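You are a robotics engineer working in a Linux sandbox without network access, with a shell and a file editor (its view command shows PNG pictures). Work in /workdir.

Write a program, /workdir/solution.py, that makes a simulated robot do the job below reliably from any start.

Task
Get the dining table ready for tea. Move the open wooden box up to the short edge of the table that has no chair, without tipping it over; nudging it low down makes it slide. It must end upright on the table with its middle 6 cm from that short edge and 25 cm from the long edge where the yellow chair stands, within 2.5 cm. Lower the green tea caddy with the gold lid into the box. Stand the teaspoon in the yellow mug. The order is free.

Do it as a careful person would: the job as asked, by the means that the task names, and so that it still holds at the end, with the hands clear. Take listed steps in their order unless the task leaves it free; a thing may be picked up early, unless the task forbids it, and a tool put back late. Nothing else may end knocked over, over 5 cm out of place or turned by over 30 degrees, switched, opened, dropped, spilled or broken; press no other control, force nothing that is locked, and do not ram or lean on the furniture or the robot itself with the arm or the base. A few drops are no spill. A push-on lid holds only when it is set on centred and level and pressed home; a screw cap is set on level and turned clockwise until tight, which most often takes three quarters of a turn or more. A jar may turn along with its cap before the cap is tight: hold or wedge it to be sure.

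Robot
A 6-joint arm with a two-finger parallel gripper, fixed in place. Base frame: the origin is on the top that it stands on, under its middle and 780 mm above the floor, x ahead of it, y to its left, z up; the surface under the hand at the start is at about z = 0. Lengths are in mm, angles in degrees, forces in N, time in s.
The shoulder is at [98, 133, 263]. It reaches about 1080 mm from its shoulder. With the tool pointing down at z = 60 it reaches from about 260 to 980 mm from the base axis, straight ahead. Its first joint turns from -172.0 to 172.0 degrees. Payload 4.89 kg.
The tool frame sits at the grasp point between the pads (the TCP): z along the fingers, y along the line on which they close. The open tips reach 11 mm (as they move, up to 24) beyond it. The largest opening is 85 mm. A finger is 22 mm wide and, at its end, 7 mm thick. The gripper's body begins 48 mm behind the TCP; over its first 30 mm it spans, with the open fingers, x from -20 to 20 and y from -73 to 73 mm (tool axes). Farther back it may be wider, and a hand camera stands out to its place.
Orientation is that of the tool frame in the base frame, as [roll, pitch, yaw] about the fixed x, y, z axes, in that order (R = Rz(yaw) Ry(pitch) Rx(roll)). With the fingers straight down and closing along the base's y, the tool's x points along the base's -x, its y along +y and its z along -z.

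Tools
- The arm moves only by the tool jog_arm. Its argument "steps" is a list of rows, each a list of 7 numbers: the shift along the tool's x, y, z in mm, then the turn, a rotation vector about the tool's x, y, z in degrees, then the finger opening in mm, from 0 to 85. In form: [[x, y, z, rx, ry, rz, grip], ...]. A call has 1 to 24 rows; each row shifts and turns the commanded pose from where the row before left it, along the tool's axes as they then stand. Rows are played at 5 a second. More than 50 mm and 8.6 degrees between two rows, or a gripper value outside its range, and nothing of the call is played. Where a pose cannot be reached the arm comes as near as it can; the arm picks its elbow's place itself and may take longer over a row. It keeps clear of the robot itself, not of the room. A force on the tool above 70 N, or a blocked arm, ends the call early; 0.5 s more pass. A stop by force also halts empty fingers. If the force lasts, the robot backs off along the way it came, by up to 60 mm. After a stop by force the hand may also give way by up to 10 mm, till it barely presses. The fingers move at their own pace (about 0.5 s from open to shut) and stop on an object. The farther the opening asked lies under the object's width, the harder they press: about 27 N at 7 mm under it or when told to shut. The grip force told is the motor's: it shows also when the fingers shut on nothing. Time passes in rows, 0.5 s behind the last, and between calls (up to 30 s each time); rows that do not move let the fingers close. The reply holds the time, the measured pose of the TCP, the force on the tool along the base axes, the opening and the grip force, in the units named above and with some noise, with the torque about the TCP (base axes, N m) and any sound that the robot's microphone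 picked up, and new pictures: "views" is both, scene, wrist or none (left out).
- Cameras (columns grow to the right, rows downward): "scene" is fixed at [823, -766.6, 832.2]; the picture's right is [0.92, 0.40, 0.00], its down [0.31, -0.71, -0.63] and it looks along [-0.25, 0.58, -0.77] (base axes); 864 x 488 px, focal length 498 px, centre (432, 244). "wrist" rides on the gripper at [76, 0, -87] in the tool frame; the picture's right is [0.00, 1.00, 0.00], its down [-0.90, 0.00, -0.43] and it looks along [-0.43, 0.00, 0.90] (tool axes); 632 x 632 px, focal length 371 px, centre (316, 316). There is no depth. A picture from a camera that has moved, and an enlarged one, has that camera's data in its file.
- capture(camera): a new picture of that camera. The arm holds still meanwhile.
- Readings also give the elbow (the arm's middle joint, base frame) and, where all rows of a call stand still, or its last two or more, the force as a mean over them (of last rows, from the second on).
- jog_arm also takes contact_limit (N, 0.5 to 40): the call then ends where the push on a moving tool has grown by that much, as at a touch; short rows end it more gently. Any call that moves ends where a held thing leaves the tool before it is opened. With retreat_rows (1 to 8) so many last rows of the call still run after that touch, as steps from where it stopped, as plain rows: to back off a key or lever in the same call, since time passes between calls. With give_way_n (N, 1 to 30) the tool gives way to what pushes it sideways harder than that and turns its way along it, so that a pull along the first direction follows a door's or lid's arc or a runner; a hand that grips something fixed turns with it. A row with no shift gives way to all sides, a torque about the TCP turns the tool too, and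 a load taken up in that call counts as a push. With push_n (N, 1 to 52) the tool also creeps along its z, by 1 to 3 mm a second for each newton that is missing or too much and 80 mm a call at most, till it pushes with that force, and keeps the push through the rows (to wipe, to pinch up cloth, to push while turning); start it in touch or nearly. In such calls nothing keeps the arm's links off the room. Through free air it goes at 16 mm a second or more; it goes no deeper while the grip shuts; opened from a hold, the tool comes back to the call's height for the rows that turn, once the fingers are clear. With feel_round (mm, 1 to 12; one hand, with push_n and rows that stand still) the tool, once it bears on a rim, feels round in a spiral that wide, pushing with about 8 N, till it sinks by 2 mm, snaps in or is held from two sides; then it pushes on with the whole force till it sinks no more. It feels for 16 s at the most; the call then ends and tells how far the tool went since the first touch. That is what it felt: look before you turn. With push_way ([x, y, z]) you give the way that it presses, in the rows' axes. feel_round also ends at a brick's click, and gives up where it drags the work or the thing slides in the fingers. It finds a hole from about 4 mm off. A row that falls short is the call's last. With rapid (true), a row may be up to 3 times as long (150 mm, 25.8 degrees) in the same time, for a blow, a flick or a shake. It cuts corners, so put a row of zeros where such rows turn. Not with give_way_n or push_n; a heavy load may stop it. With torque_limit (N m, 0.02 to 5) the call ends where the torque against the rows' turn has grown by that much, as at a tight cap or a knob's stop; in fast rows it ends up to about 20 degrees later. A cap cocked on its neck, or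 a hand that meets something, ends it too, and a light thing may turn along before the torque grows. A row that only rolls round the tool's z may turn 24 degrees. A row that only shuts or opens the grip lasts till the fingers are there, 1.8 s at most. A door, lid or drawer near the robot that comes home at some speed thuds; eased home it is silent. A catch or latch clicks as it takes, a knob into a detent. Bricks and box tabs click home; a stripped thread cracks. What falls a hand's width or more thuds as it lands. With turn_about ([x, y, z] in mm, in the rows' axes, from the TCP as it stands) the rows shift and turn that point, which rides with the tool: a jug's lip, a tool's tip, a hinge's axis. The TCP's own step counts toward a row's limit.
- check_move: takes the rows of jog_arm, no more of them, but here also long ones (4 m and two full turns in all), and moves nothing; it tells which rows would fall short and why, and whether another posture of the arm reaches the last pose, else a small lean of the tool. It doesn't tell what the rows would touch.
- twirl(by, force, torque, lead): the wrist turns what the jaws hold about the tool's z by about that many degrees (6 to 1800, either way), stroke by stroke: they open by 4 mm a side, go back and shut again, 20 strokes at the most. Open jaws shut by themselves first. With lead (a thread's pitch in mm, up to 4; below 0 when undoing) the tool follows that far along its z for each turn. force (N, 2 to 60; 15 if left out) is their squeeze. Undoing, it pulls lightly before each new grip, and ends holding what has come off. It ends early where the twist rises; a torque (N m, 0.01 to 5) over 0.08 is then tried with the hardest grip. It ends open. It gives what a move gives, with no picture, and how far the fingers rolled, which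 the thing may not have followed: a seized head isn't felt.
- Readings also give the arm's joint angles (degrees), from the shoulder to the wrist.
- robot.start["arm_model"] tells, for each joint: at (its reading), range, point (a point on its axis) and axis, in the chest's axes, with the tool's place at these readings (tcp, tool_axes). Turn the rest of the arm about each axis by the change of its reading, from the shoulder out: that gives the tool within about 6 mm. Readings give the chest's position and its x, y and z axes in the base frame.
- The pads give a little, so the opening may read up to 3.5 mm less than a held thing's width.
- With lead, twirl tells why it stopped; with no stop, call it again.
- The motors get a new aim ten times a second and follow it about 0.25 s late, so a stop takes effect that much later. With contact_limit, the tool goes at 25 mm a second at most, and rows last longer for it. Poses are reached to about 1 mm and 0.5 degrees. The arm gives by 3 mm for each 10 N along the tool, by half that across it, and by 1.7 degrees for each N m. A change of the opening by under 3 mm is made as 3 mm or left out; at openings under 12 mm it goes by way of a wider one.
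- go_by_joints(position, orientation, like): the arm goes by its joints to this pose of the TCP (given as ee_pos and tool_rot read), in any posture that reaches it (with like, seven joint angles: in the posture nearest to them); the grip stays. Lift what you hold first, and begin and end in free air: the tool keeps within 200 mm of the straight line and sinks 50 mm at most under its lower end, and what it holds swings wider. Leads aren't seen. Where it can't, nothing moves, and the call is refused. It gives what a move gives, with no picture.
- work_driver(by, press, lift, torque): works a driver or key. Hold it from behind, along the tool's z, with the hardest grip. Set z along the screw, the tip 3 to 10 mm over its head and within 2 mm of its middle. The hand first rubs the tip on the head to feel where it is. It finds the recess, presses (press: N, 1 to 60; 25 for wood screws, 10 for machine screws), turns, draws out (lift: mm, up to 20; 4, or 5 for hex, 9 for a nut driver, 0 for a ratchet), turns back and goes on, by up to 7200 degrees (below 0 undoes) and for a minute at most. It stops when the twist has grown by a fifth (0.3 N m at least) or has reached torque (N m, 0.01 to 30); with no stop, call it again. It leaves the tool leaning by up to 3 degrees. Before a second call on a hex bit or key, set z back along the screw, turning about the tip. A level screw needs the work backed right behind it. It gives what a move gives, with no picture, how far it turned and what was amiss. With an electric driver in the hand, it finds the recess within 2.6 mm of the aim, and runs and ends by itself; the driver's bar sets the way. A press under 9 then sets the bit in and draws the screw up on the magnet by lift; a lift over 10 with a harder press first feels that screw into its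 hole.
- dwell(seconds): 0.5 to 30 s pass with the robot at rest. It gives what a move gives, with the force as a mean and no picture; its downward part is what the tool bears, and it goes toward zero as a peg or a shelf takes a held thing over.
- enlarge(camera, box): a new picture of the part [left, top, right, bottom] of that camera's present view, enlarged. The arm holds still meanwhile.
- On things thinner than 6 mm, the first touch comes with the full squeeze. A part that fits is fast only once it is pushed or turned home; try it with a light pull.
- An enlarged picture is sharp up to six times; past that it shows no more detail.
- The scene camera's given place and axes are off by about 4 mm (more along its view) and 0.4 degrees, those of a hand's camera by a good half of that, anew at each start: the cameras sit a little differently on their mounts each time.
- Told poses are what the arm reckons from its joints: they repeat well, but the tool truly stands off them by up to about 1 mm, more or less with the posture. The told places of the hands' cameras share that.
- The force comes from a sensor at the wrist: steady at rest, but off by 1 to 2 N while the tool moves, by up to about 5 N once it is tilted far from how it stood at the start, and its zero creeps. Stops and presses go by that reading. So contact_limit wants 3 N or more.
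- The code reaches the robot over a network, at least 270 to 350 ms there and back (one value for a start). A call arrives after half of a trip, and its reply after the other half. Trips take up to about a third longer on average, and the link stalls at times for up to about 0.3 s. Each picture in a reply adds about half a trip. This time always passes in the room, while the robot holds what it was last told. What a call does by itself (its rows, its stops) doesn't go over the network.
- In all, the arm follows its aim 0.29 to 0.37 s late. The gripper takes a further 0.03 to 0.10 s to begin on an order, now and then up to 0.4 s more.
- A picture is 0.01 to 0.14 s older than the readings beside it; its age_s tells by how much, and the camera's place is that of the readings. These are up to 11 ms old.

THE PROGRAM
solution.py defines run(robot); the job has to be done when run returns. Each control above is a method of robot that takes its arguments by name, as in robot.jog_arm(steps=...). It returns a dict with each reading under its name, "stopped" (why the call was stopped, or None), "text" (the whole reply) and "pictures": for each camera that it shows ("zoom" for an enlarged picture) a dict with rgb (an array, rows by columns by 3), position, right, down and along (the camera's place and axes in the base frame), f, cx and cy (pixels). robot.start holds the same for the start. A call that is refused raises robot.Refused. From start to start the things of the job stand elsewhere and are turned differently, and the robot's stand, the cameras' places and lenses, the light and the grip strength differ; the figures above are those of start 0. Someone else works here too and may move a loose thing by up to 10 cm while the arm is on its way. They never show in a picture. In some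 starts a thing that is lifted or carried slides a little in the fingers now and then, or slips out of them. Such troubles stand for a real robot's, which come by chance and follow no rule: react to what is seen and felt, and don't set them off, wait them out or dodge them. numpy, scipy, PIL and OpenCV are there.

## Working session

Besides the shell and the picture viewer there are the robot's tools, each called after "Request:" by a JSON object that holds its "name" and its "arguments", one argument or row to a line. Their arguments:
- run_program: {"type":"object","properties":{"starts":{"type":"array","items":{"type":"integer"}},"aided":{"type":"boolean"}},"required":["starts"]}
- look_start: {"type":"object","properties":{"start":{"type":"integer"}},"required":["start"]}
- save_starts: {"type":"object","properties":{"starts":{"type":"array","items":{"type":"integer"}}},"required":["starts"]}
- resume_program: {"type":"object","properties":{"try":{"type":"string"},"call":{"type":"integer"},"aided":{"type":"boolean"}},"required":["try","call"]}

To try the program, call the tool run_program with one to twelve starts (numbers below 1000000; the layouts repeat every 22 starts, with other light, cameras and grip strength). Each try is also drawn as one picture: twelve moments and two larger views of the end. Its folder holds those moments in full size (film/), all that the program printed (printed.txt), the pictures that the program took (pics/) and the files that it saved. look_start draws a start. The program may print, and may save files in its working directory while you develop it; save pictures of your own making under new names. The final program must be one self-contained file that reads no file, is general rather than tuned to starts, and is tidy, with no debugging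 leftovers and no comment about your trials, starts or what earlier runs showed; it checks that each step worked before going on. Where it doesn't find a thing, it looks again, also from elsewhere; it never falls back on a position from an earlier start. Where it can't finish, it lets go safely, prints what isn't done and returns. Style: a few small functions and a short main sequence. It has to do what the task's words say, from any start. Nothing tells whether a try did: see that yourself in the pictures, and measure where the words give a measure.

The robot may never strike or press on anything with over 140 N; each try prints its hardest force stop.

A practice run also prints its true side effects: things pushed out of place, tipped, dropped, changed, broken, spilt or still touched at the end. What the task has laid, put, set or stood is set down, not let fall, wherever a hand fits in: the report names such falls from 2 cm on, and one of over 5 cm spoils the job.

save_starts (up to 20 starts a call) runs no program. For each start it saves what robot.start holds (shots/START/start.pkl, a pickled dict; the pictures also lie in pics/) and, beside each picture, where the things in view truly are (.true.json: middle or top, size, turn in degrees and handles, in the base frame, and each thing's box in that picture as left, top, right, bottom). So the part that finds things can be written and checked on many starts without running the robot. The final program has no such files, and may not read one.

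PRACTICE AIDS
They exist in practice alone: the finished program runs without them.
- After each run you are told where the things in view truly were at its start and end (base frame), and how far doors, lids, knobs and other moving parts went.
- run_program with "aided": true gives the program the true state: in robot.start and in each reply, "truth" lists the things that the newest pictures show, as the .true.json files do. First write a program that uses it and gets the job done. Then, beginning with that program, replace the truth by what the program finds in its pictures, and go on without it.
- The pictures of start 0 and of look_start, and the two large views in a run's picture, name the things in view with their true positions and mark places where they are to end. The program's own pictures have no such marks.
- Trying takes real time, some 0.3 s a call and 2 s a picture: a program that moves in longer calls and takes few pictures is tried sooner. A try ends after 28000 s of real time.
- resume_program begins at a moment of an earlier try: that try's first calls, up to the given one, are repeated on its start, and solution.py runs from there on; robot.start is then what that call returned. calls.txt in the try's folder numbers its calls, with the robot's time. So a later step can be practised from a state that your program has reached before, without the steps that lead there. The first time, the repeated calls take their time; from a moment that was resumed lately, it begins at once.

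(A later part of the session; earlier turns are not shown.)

View /workdir/pics/m0.png

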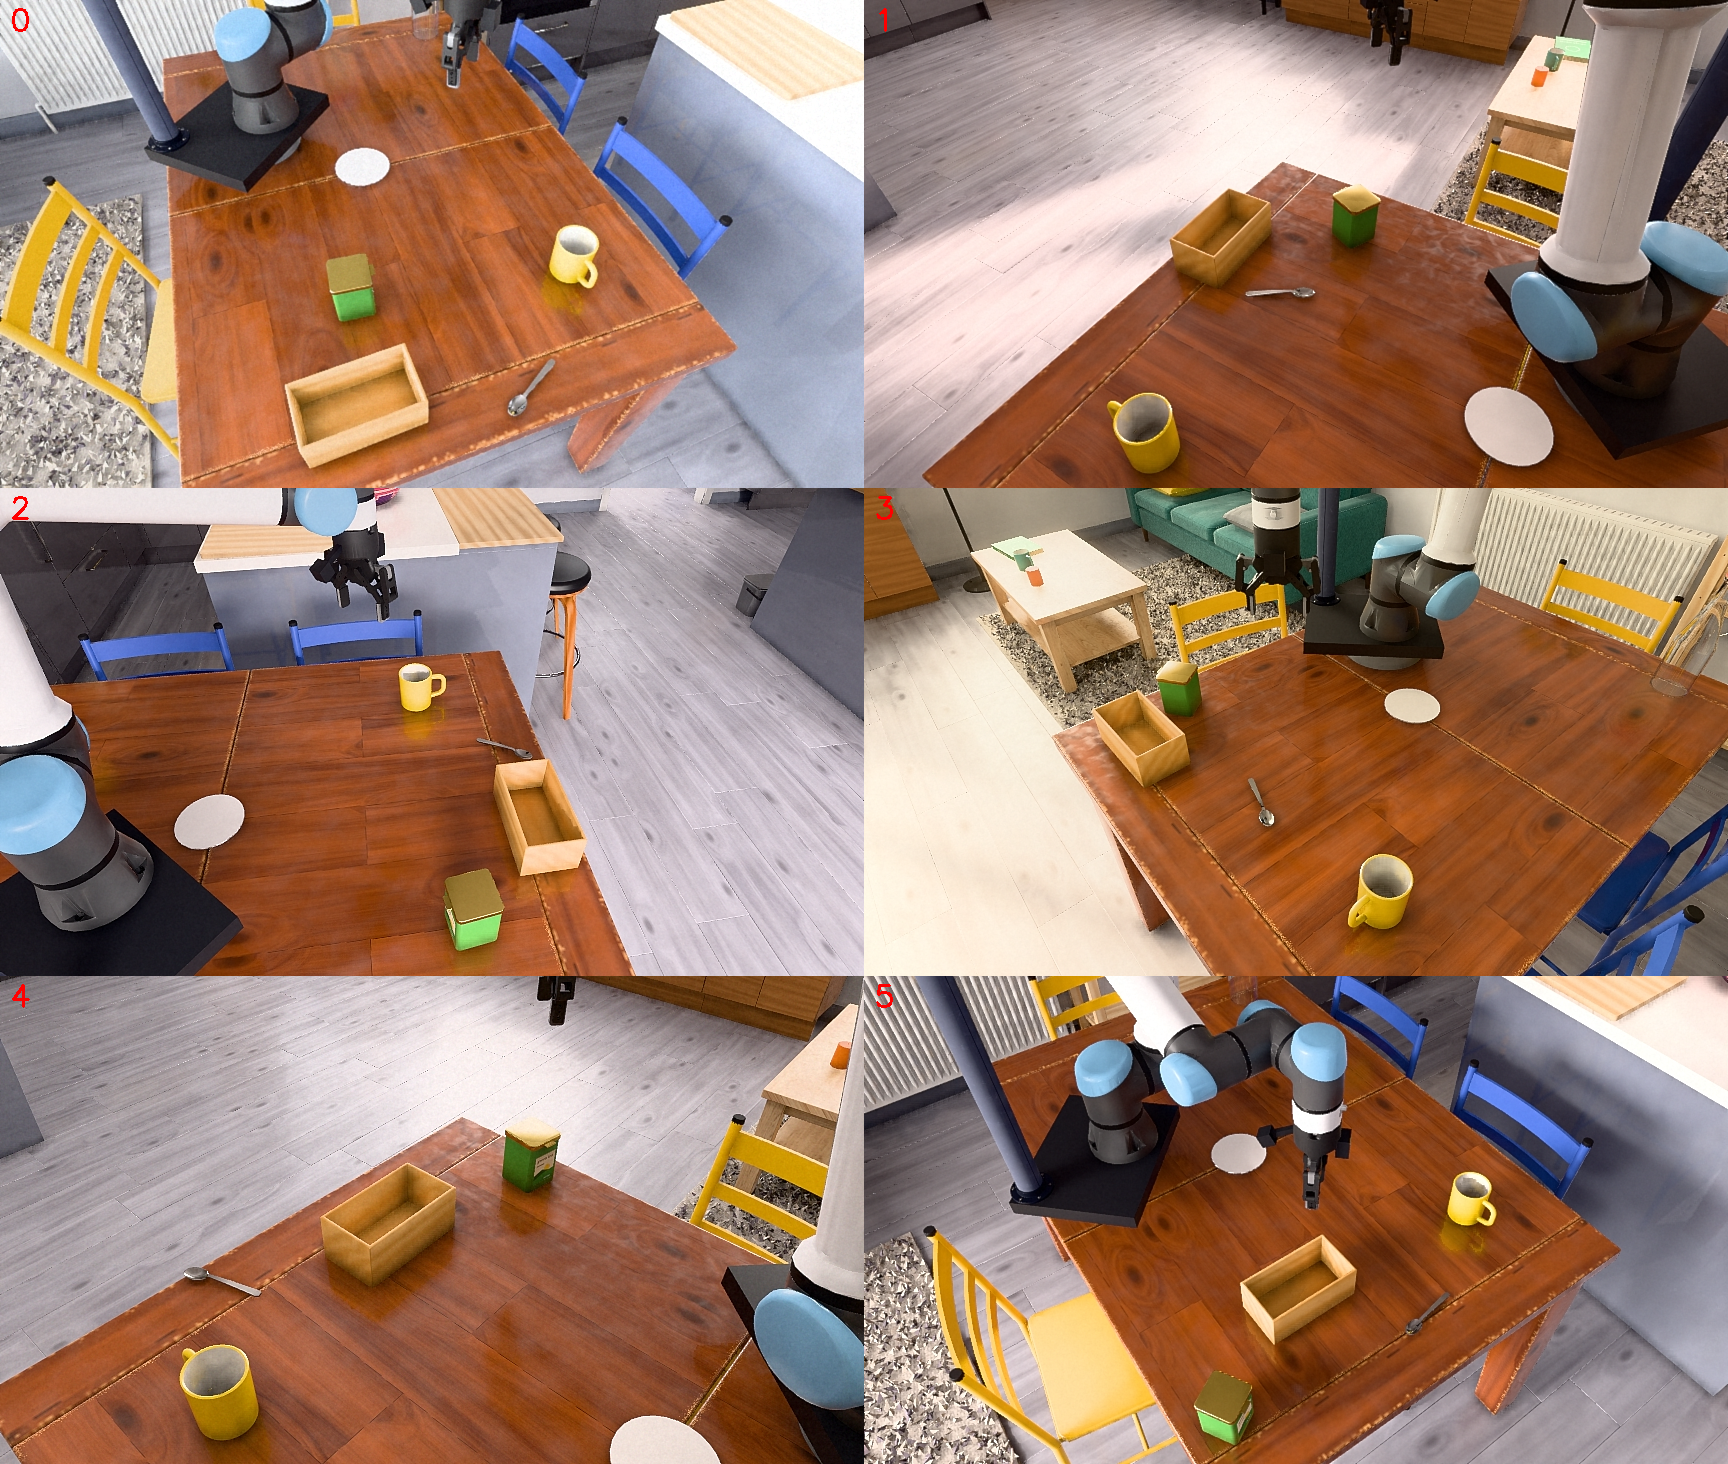

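View /workdir/pics/m6.png

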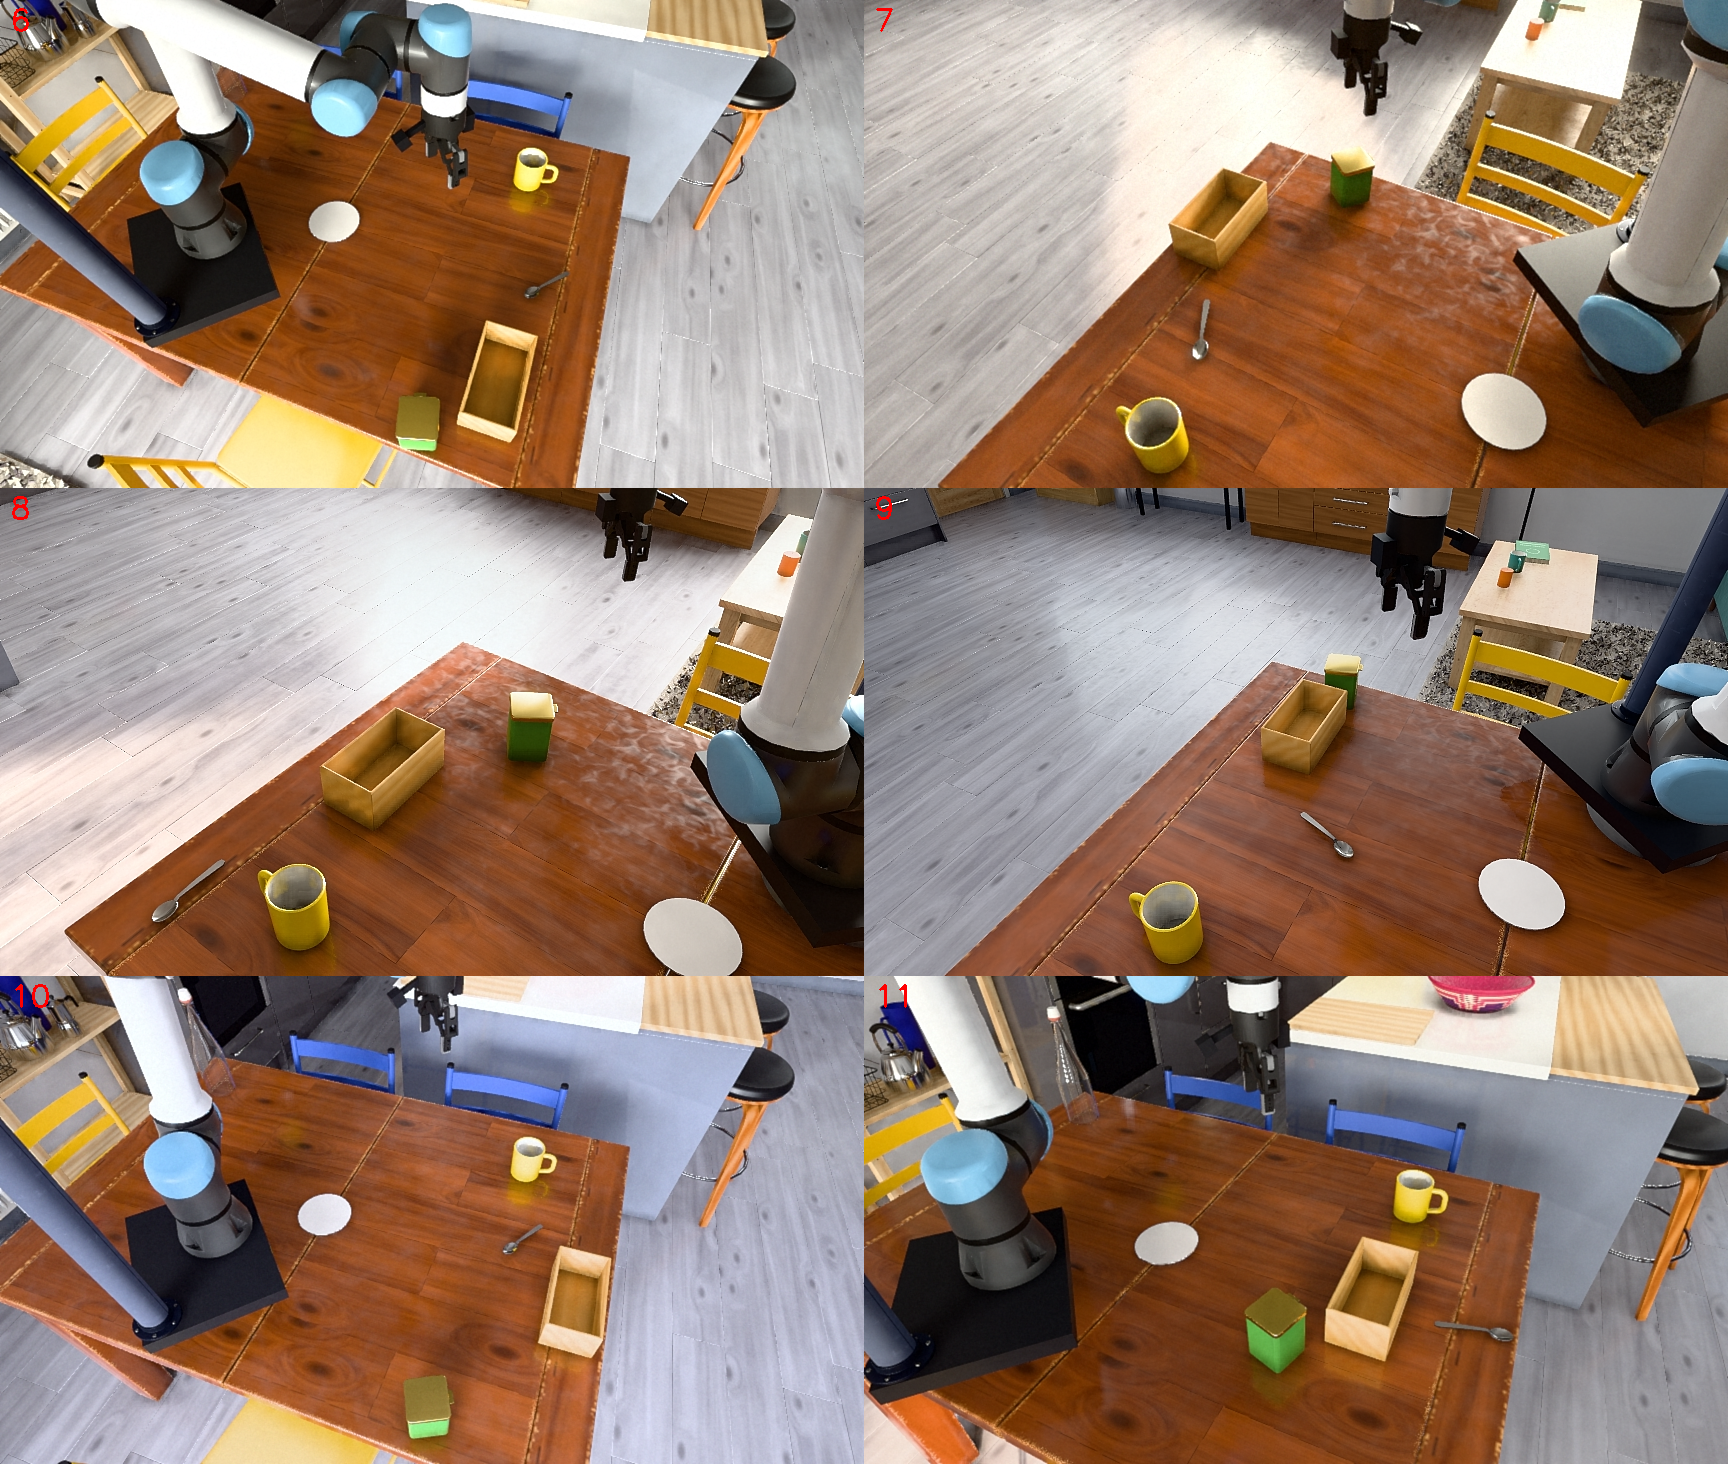

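View /workdir/pics/m12.png

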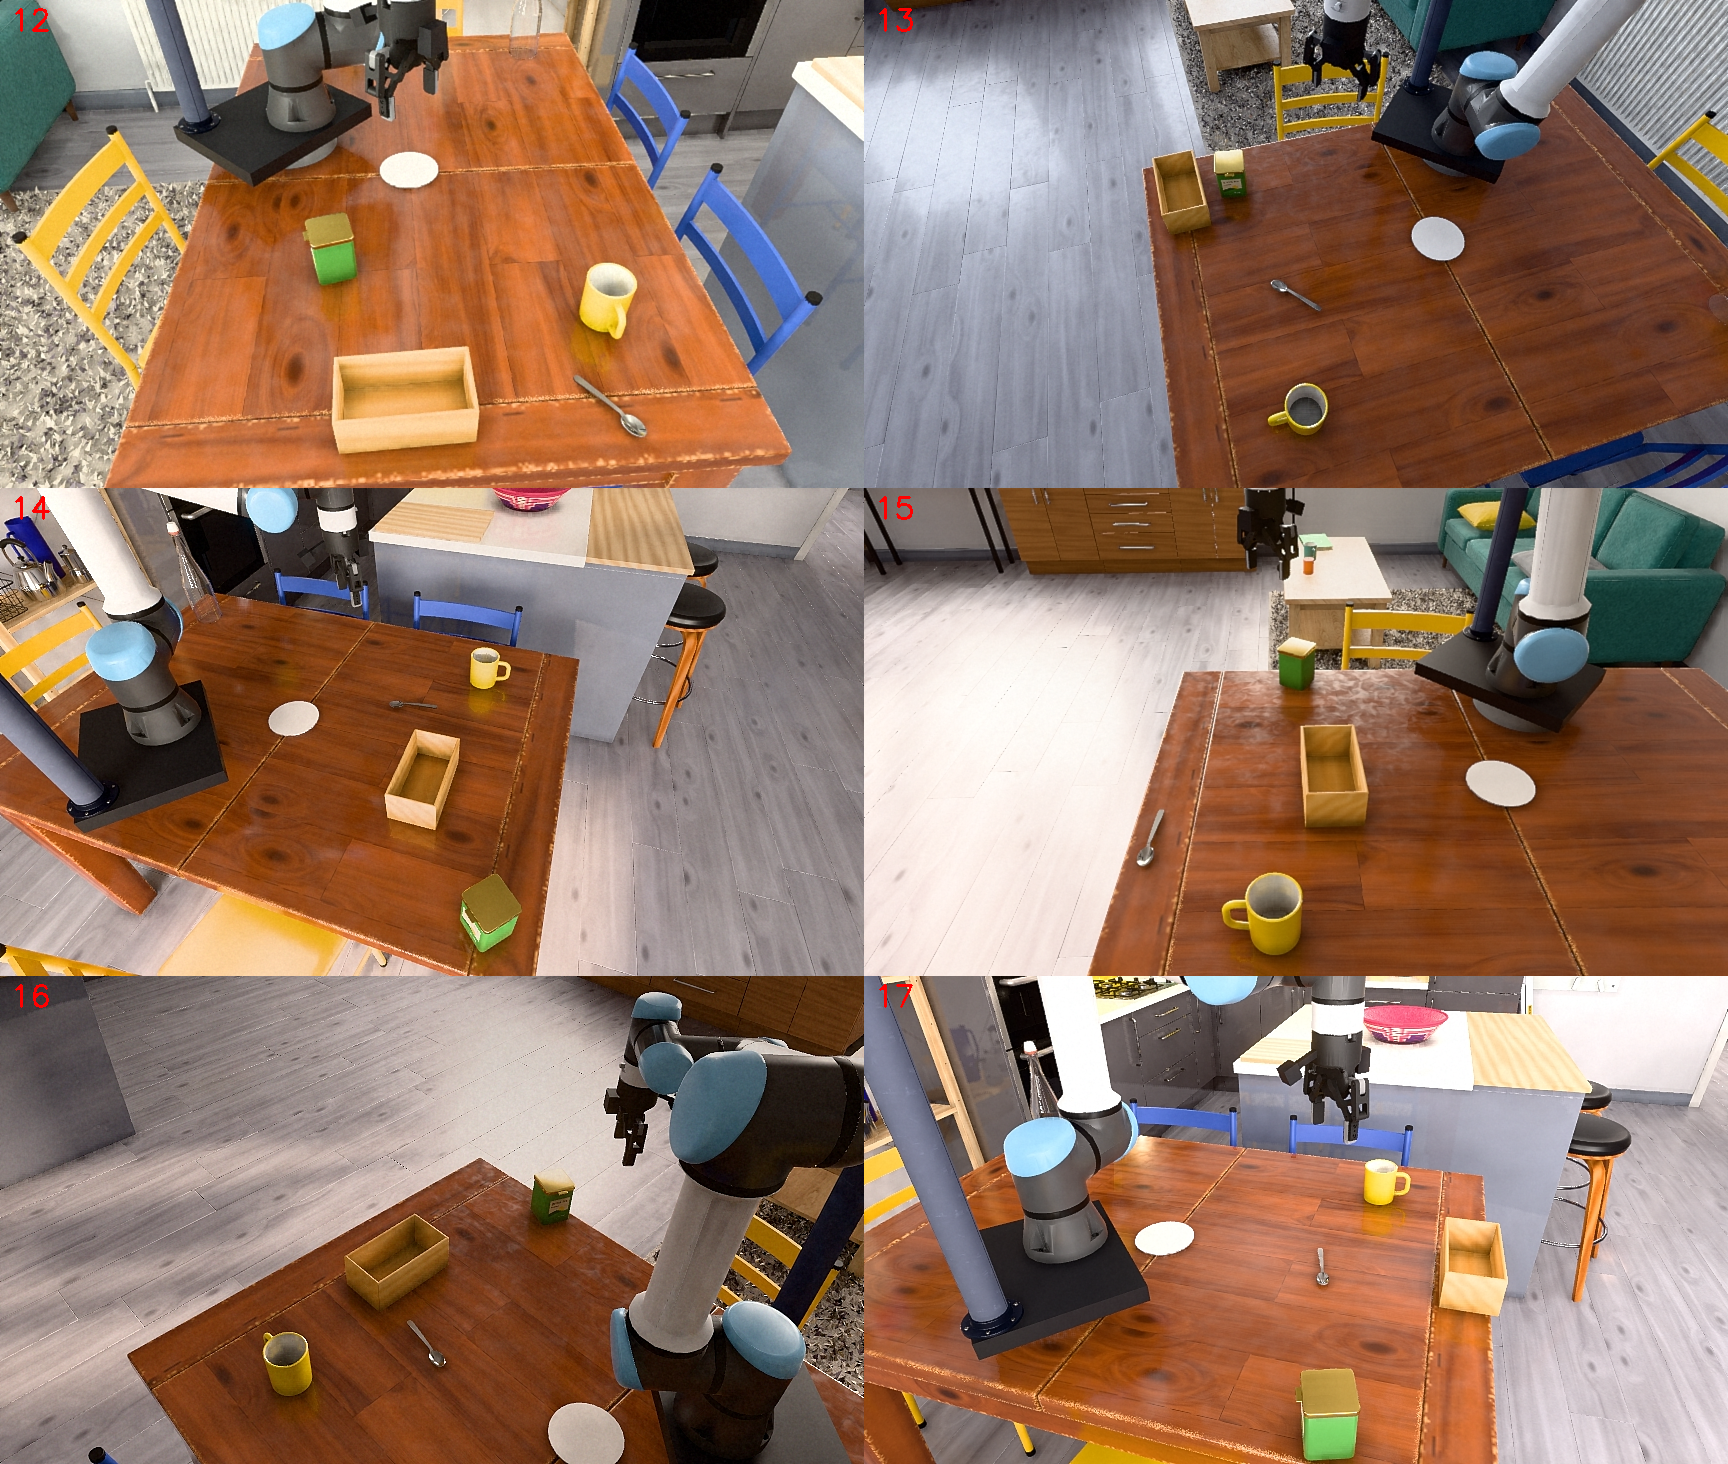

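View /workdir/pics/m18.png

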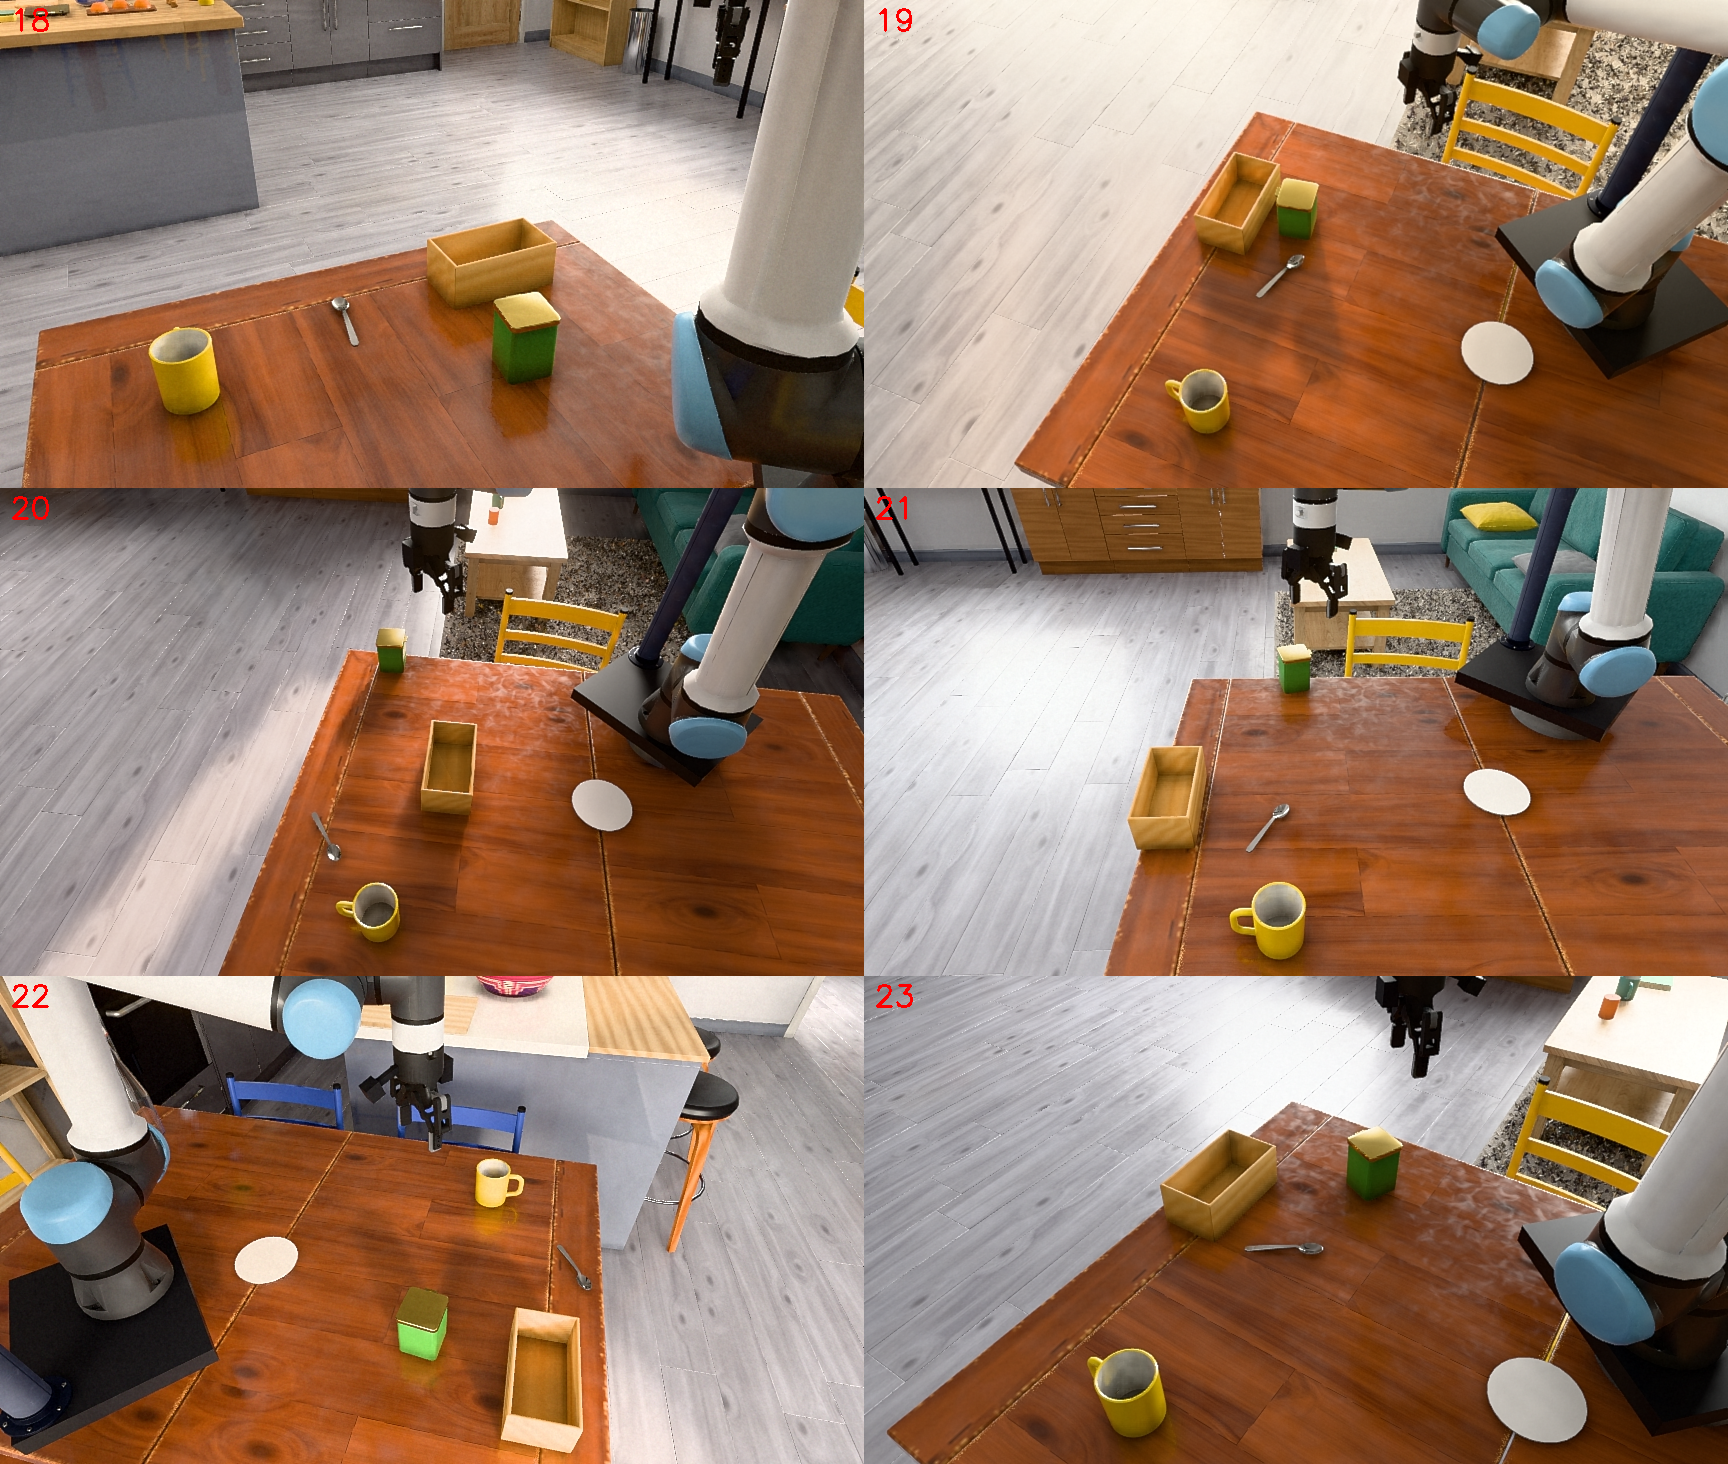

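```bash
cd /workdir; cat > t2.py <<'E'
import pickle,json,numpy as np,cv2
from scipy.spatial.transform import Rotation as Ro
for s in range(40):
    d=pickle.load(open(f'shots/{s}/start.pkl','rb'))
    R=Ro.from_euler('xyz',d['tool_rot'],degrees=True).as_matrix();p=np.array(d['ee_pos'])
    w=d['pictures']['wrist'];c=d['pictures']['scene']
    print(s,d['ee_pos'],d['tool_rot'],np.round(R.T@(w['position']-p),1),np.round(R.T@w['along'],3),w['f'],w['rgb'].shape[:2],'|',c['position'],c['f'],d['chest position'], d['joint angles'][0])
ims=[cv2.resize(cv2.imread(f'shots/{s}/pics/000_wrist.png'),(420,420)) for s in range(12)]
cv2.imwrite('pics/w0.png',np.vstack([np.hstack(ims[i:i+4]) for i in range(0,12,4)]))
# top view
def top(pic,c,u,v,us,vs,z=0):
    U,V=np.meshgrid(us,vs)
    P=c+U[...,None]*u+V[...,None]*v; P[...,2]=z
    D=P-pic['position']; Z=D@pic['along']
    return cv2.remap(pic['rgb'],(pic['cx']+pic['f']*(D@pic['right'])/Z).astype('f4'),(pic['cy']+pic['f']*(D@pic['down'])/Z).astype('f4'),cv2.INTER_LINEAR)
u=np.array([1,-1,0])/2**.5;v=np.array([1,1,0])/2**.5
out=[]
for s in (0,6,12,19):
    d=pickle.load(open(f'shots/{s}/start.pkl','rb'))
    t=[x for x in json.load(open(f'shots/{s}/pics/000_scene.true.json'))['things'] if 'table' in x['name']][0]
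    im=top(d['pictures']['scene'],np.array(t['top']),u,v,np.arange(-800,800,2.),np.arange(600,-600,-2.))[...,::-1].copy()
    cv2.rectangle(im,(400-352,300-245),(400+352,300+245),(0,255,0),1)
    out.append(im)
cv2.imwrite('pics/top.png',np.vstack([np.hstack(out[:2]),np.hstack(out[2:])]))
E
python3 t2.py
```

```text
0 [551.1, -0.2, 344.8] [180.0, 0.1, -180.0] [ 76.    0.8 -86.9] [-0.43  -0.001  0.903] 371.3 (632, 632) | [ 823.  -766.6  832.2] 498.5 [0.0, -0.1, 263.1] -15.9
1 [235.8, -573.9, 369.1] [180.0, 0.0, -180.0] [ 76.3  -1.  -87. ] [-0.429 -0.     0.903] 371.3 (632, 632) | [661.2 346.4 761.9] 522.8 [-0.0, -0.0, 262.9] -85.9
2 [613.5, -83.4, 359.6] [-180.0, 0.1, -180.0] [ 74.8   0.1 -86.9] [-0.43  -0.001  0.903] 371.3 (632, 632) | [  37.4 -659.3  794.7] 494.5 [-0.0, 0.0, 262.8] -22.4
3 [418.4, -245.6, 332.6] [-180.0, 0.0, -180.0] [ 75.2  -1.  -86.8] [-0.428  0.     0.904] 371.3 (632, 632) | [1239.1 -157.9  764. ] 505.3 [-0.0, 0.0, 263.1] -52.4
4 [371.2, -519.3, 359.3] [-179.9, 0.0, 179.9] [ 76.2  -1.3 -86.5] [-0.431  0.002  0.902] 371.3 (632, 632) | [611.7 421.2 740. ] 665.4 [-0.0, -0.1, 262.9] -71.8
5 [525.0, -250.8, 305.8] [-180.0, -0.1, 180.0] [ 74.5   0.1 -86.6] [-0.431  0.     0.902] 371.3 (632, 632) | [  613.  -1025.2  1165.5] 670.4 [-0.0, 0.1, 263.0] -43.0
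6 [533.8, -239.3, 322.4] [-180.0, 0.0, -179.9] [ 76.4   0.9 -86.8] [-0.431 -0.     0.902] 371.3 (632, 632) | [ 241.3 -786.3  960. ] 452.4 [-0.1, -0.1, 262.9] -41.4
7 [383.8, -457.0, 323.2] [180.0, 0.0, -179.9] [ 76.9   0.8 -86.7] [-0.428  0.002  0.904] 371.3 (632, 632) | [746.4 325.3 855.4] 555.3 [-0.0, 0.2, 263.0] -68.6
8 [208.3, -503.1, 302.8] [-180.0, 0.0, -180.0] [ 75.5  -0.8 -87. ] [-0.43  -0.001  0.903] 371.3 (632, 632) | [714.1 524.8 814.6] 670.4 [0.0, -0.1, 262.9] -88.4
9 [463.3, -201.9, 393.0] [-179.9, 0.0, -179.9] [ 75.9  -1.1 -87.2] [-0.43  -0.     0.903] 371.3 (632, 632) | [849.7 412.1 749.3] 534.6 [0.2, -0.1, 263.1] -43.9
10 [609.9, 19.8, 406.6] [180.0, 0.0, 180.0] [ 74.4  -0.1 -86.8] [-0.429  0.001  0.903] 371.3 (632, 632) | [ 183.7 -793.   933.1] 476.1 [0.1, 0.0, 262.9] -12.1
11 [530.5, -28.3, 343.3] [180.0, 0.1, -180.0] [ 74.9  -0.5 -86.9] [-0.431 -0.001  0.903] 371.3 (632, 632) | [ 283.  -820.3  742.2] 517.1 [-0.2, 0.0, 263.0] -20.0
12 [525.3, -150.7, 376.2] [-179.9, 0.1, -179.9] [ 76.3   1.2 -86.8] [-0.43   0.001  0.903] 371.3 (632, 632) | [1031.  -704.7  809.6] 587.2 [0.0, -0.0, 263.0] -33.9
13 [371.3, -240.2, 381.8] [180.0, 0.0, -179.9] [ 76.7  -0.3 -86.8] [-0.431 -0.002  0.902] 371.3 (632, 632) | [1026.7   15.2  921. ] 425.8 [-0.1, -0.0, 263.2] -57.6
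14 [537.0, -9.6, 312.4] [-179.9, 0.0, -179.9] [ 75.5   0.8 -87. ] [-0.43   0.     0.903] 371.3 (632, 632) | [ 264.6 -914.5  795.1] 422.4 [0.0, 0.0, 262.8] -17.5
15 [430.1, -422.9, 350.6] [179.9, -0.1, -179.9] [ 75.1  -1.1 -86.5] [-0.431 -0.     0.902] 371.3 (632, 632) | [1124.8  293.2  716.3] 510.9 [-0.0, -0.1, 263.0] -62.7
16 [171.0, -464.1, 308.2] [180.0, 0.0, -180.0] [ 77.1   0.1 -86.7] [-0.431  0.001  0.902] 371.3 (632, 632) | [ 519.5  611.4 1065.8] 670.4 [0.2, 0.1, 263.1] -92.9
17 [467.8, -304.2, 358.0] [-180.0, 0.0, -180.0] [ 76.8  -0.1 -86.9] [-0.43  -0.001  0.903] 371.3 (632, 632) | [  12.1 -955.9  680.2] 526.7 [0.1, 0.1, 263.1] -52.0
18 [241.6, -509.2, 405.4] [180.0, 0.0, -180.0] [ 75.8   1.1 -86.8] [-0.431 -0.001  0.902] 371.3 (632, 632) | [312.7 514.  647.4] 670.4 [-0.1, 0.1, 262.9] -84.7
19 [275.5, -362.1, 319.9] [-179.9, 0.0, -180.0] [ 75.5   0.9 -86.8] [-0.432  0.002  0.902] 371.3 (632, 632) | [ 856.8  393.8 1126. ] 670.4 [0.1, -0.1, 262.7] -77.8
20 [456.3, -399.8, 392.8] [-180.0, 0.0, -179.8] [ 74.3   0.6 -86.9] [-0.431  0.001  0.902] 371.3 (632, 632) | [912.5 175.7 876.6] 439.7 [0.1, -0.1, 262.9] -59.0
21 [512.8, -373.0, 348.4] [-180.0, 0.0, -180.0] [ 75.1   1.2 -86.9] [-0.43  -0.001  0.903] 371.3 (632, 632) | [1191.4  222.7  754.3] 500.0 [0.1, -0.1, 263.0] -52.7
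22 [574.1, -171.9, 336.0] [180.0, 0.0, -180.0] [ 77.   -0.3 -86.8] [-0.43  -0.     0.903] 371.3 (632, 632) | [ 221.5 -737.7  761.5] 467.1 [-0.1, 0.0, 262.8] -32.8
23 [305.5, -381.8, 325.2] [179.9, 0.0, -179.9] [ 76.5  -1.1 -86.8] [-0.43  -0.002  0.903] 371.3 (632, 632) | [646.8 399.1 776.3] 635.3 [-0.0, -0.2, 263.0] -74.5
24 [386.4, -368.9, 322.1] [-180.0, 0.0, -179.9] [ 76.5  -0.7 -86.9] [-0.43  -0.001  0.903] 371.3 (632, 632) | [920.3 423.2 649.9] 571.0 [-0.0, -0.0, 263.0] -64.3
25 [601.7, -50.1, 321.6] [180.0, 0.0, 180.0] [ 75.8   0.7 -86.9] [-0.43   0.001  0.903] 371.3 (632, 632) | [-138.3 -656.1  676.5] 500.6 [-0.1, -0.1, 263.0] -19.6
26 [213.9, -410.1, 344.2] [-180.0, 0.0, -180.0] [ 76.4  -1.2 -86.9] [-0.43   0.001  0.903] 371.3 (632, 632) | [519.7 416.  742.4] 620.0 [0.1, -0.0, 263.0] -87.3
27 [378.9, -454.6, 333.4] [180.0, 0.0, 180.0] [ 76.7   0.7 -86.9] [-0.432  0.     0.902] 371.3 (632, 632) | [658.2 410.7 798.1] 531.9 [0.0, 0.1, 263.1] -68.9
28 [566.4, -125.8, 344.4] [-180.0, 0.0, 180.0] [ 75.    0.8 -86.8] [-0.43   0.001  0.903] 371.3 (632, 632) | [1119.9  109.8  816.3] 452.9 [0.2, -0.2, 263.0] -28.9
29 [412.2, -485.5, 340.3] [179.9, 0.0, -180.0] [ 74.7  -0.5 -86.9] [-0.431  0.     0.902] 371.3 (632, 632) | [762.2 371.4 800.7] 543.2 [0.1, -0.1, 263.2] -67.0
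30 [612.0, 59.3, 379.6] [-180.0, 0.0, 180.0] [ 74.7   0.3 -86.8] [-0.43   0.002  0.903] 371.3 (632, 632) | [ -84.  -654.2  681.3] 565.9 [0.0, 0.2, 263.0] -7.9
31 [390.9, -355.9, 331.9] [-179.9, 0.0, 180.0] [ 75.1   0.7 -86.6] [-0.43  -0.001  0.903] 371.3 (632, 632) | [ 224.7 -992.6  646. ] 550.5 [0.2, -0.1, 263.0] -63.1
32 [299.6, -444.3, 412.8] [180.0, 0.0, -180.0] [ 74.5   0.5 -86.8] [-0.43   0.     0.903] 371.3 (632, 632) | [1164.4  439.2 1070.3] 670.4 [0.0, 0.1, 263.0] -77.1
33 [536.5, -72.4, 370.2] [180.0, 0.0, 180.0] [ 74.7   0.  -86.9] [-0.43  -0.001  0.903] 371.3 (632, 632) | [ 382.5 -830.7  785.4] 500.2 [-0.0, 0.1, 263.0] -24.8
34 [606.4, 158.9, 402.8] [-179.9, 0.0, 179.9] [ 76.4   0.5 -86.9] [-0.43   0.002  0.903] 371.3 (632, 632) | [ 467.6 -957.6  672.9] 556.3 [0.1, -0.1, 262.9] 2.6
35 [291.9, -510.2, 376.2] [180.0, 0.0, 180.0] [ 75.8   1.3 -87. ] [-0.43  -0.001  0.903] 371.3 (632, 632) | [840.4 451.1 630.9] 556.0 [0.0, -0.0, 263.0] -79.4
36 [455.3, -176.6, 379.8] [-180.0, 0.0, -179.9] [ 75.3  -1.1 -86.9] [-0.431  0.001  0.903] 371.3 (632, 632) | [ -31.3 -794.9  638.4] 515.1 [-0.0, -0.0, 263.1] -42.1
37 [576.9, -45.3, 347.5] [-180.0, 0.0, -180.0] [ 74.9   0.9 -86.8] [-0.43  -0.001  0.903] 371.3 (632, 632) | [  74.1 -599.9  972.7] 427.5 [-0.0, 0.2, 263.1] -20.0
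38 [569.9, -55.0, 396.3] [180.0, 0.0, -180.0] [ 75.9   1.4 -86.4] [-0.43  -0.     0.903] 371.3 (632, 632) | [1200.6 -251.5  842.2] 483.4 [0.1, -0.2, 263.0] -21.3
39 [571.8, -30.5, 393.7] [-180.0, 0.1, -179.9] [ 74.4  -0.5 -86.9] [-0.43  -0.001  0.903] 371.3 (632, 632) | [  121.5 -1003.8   722.5] 537.1 [-0.1, -0.2, 263.0] -18.6
```

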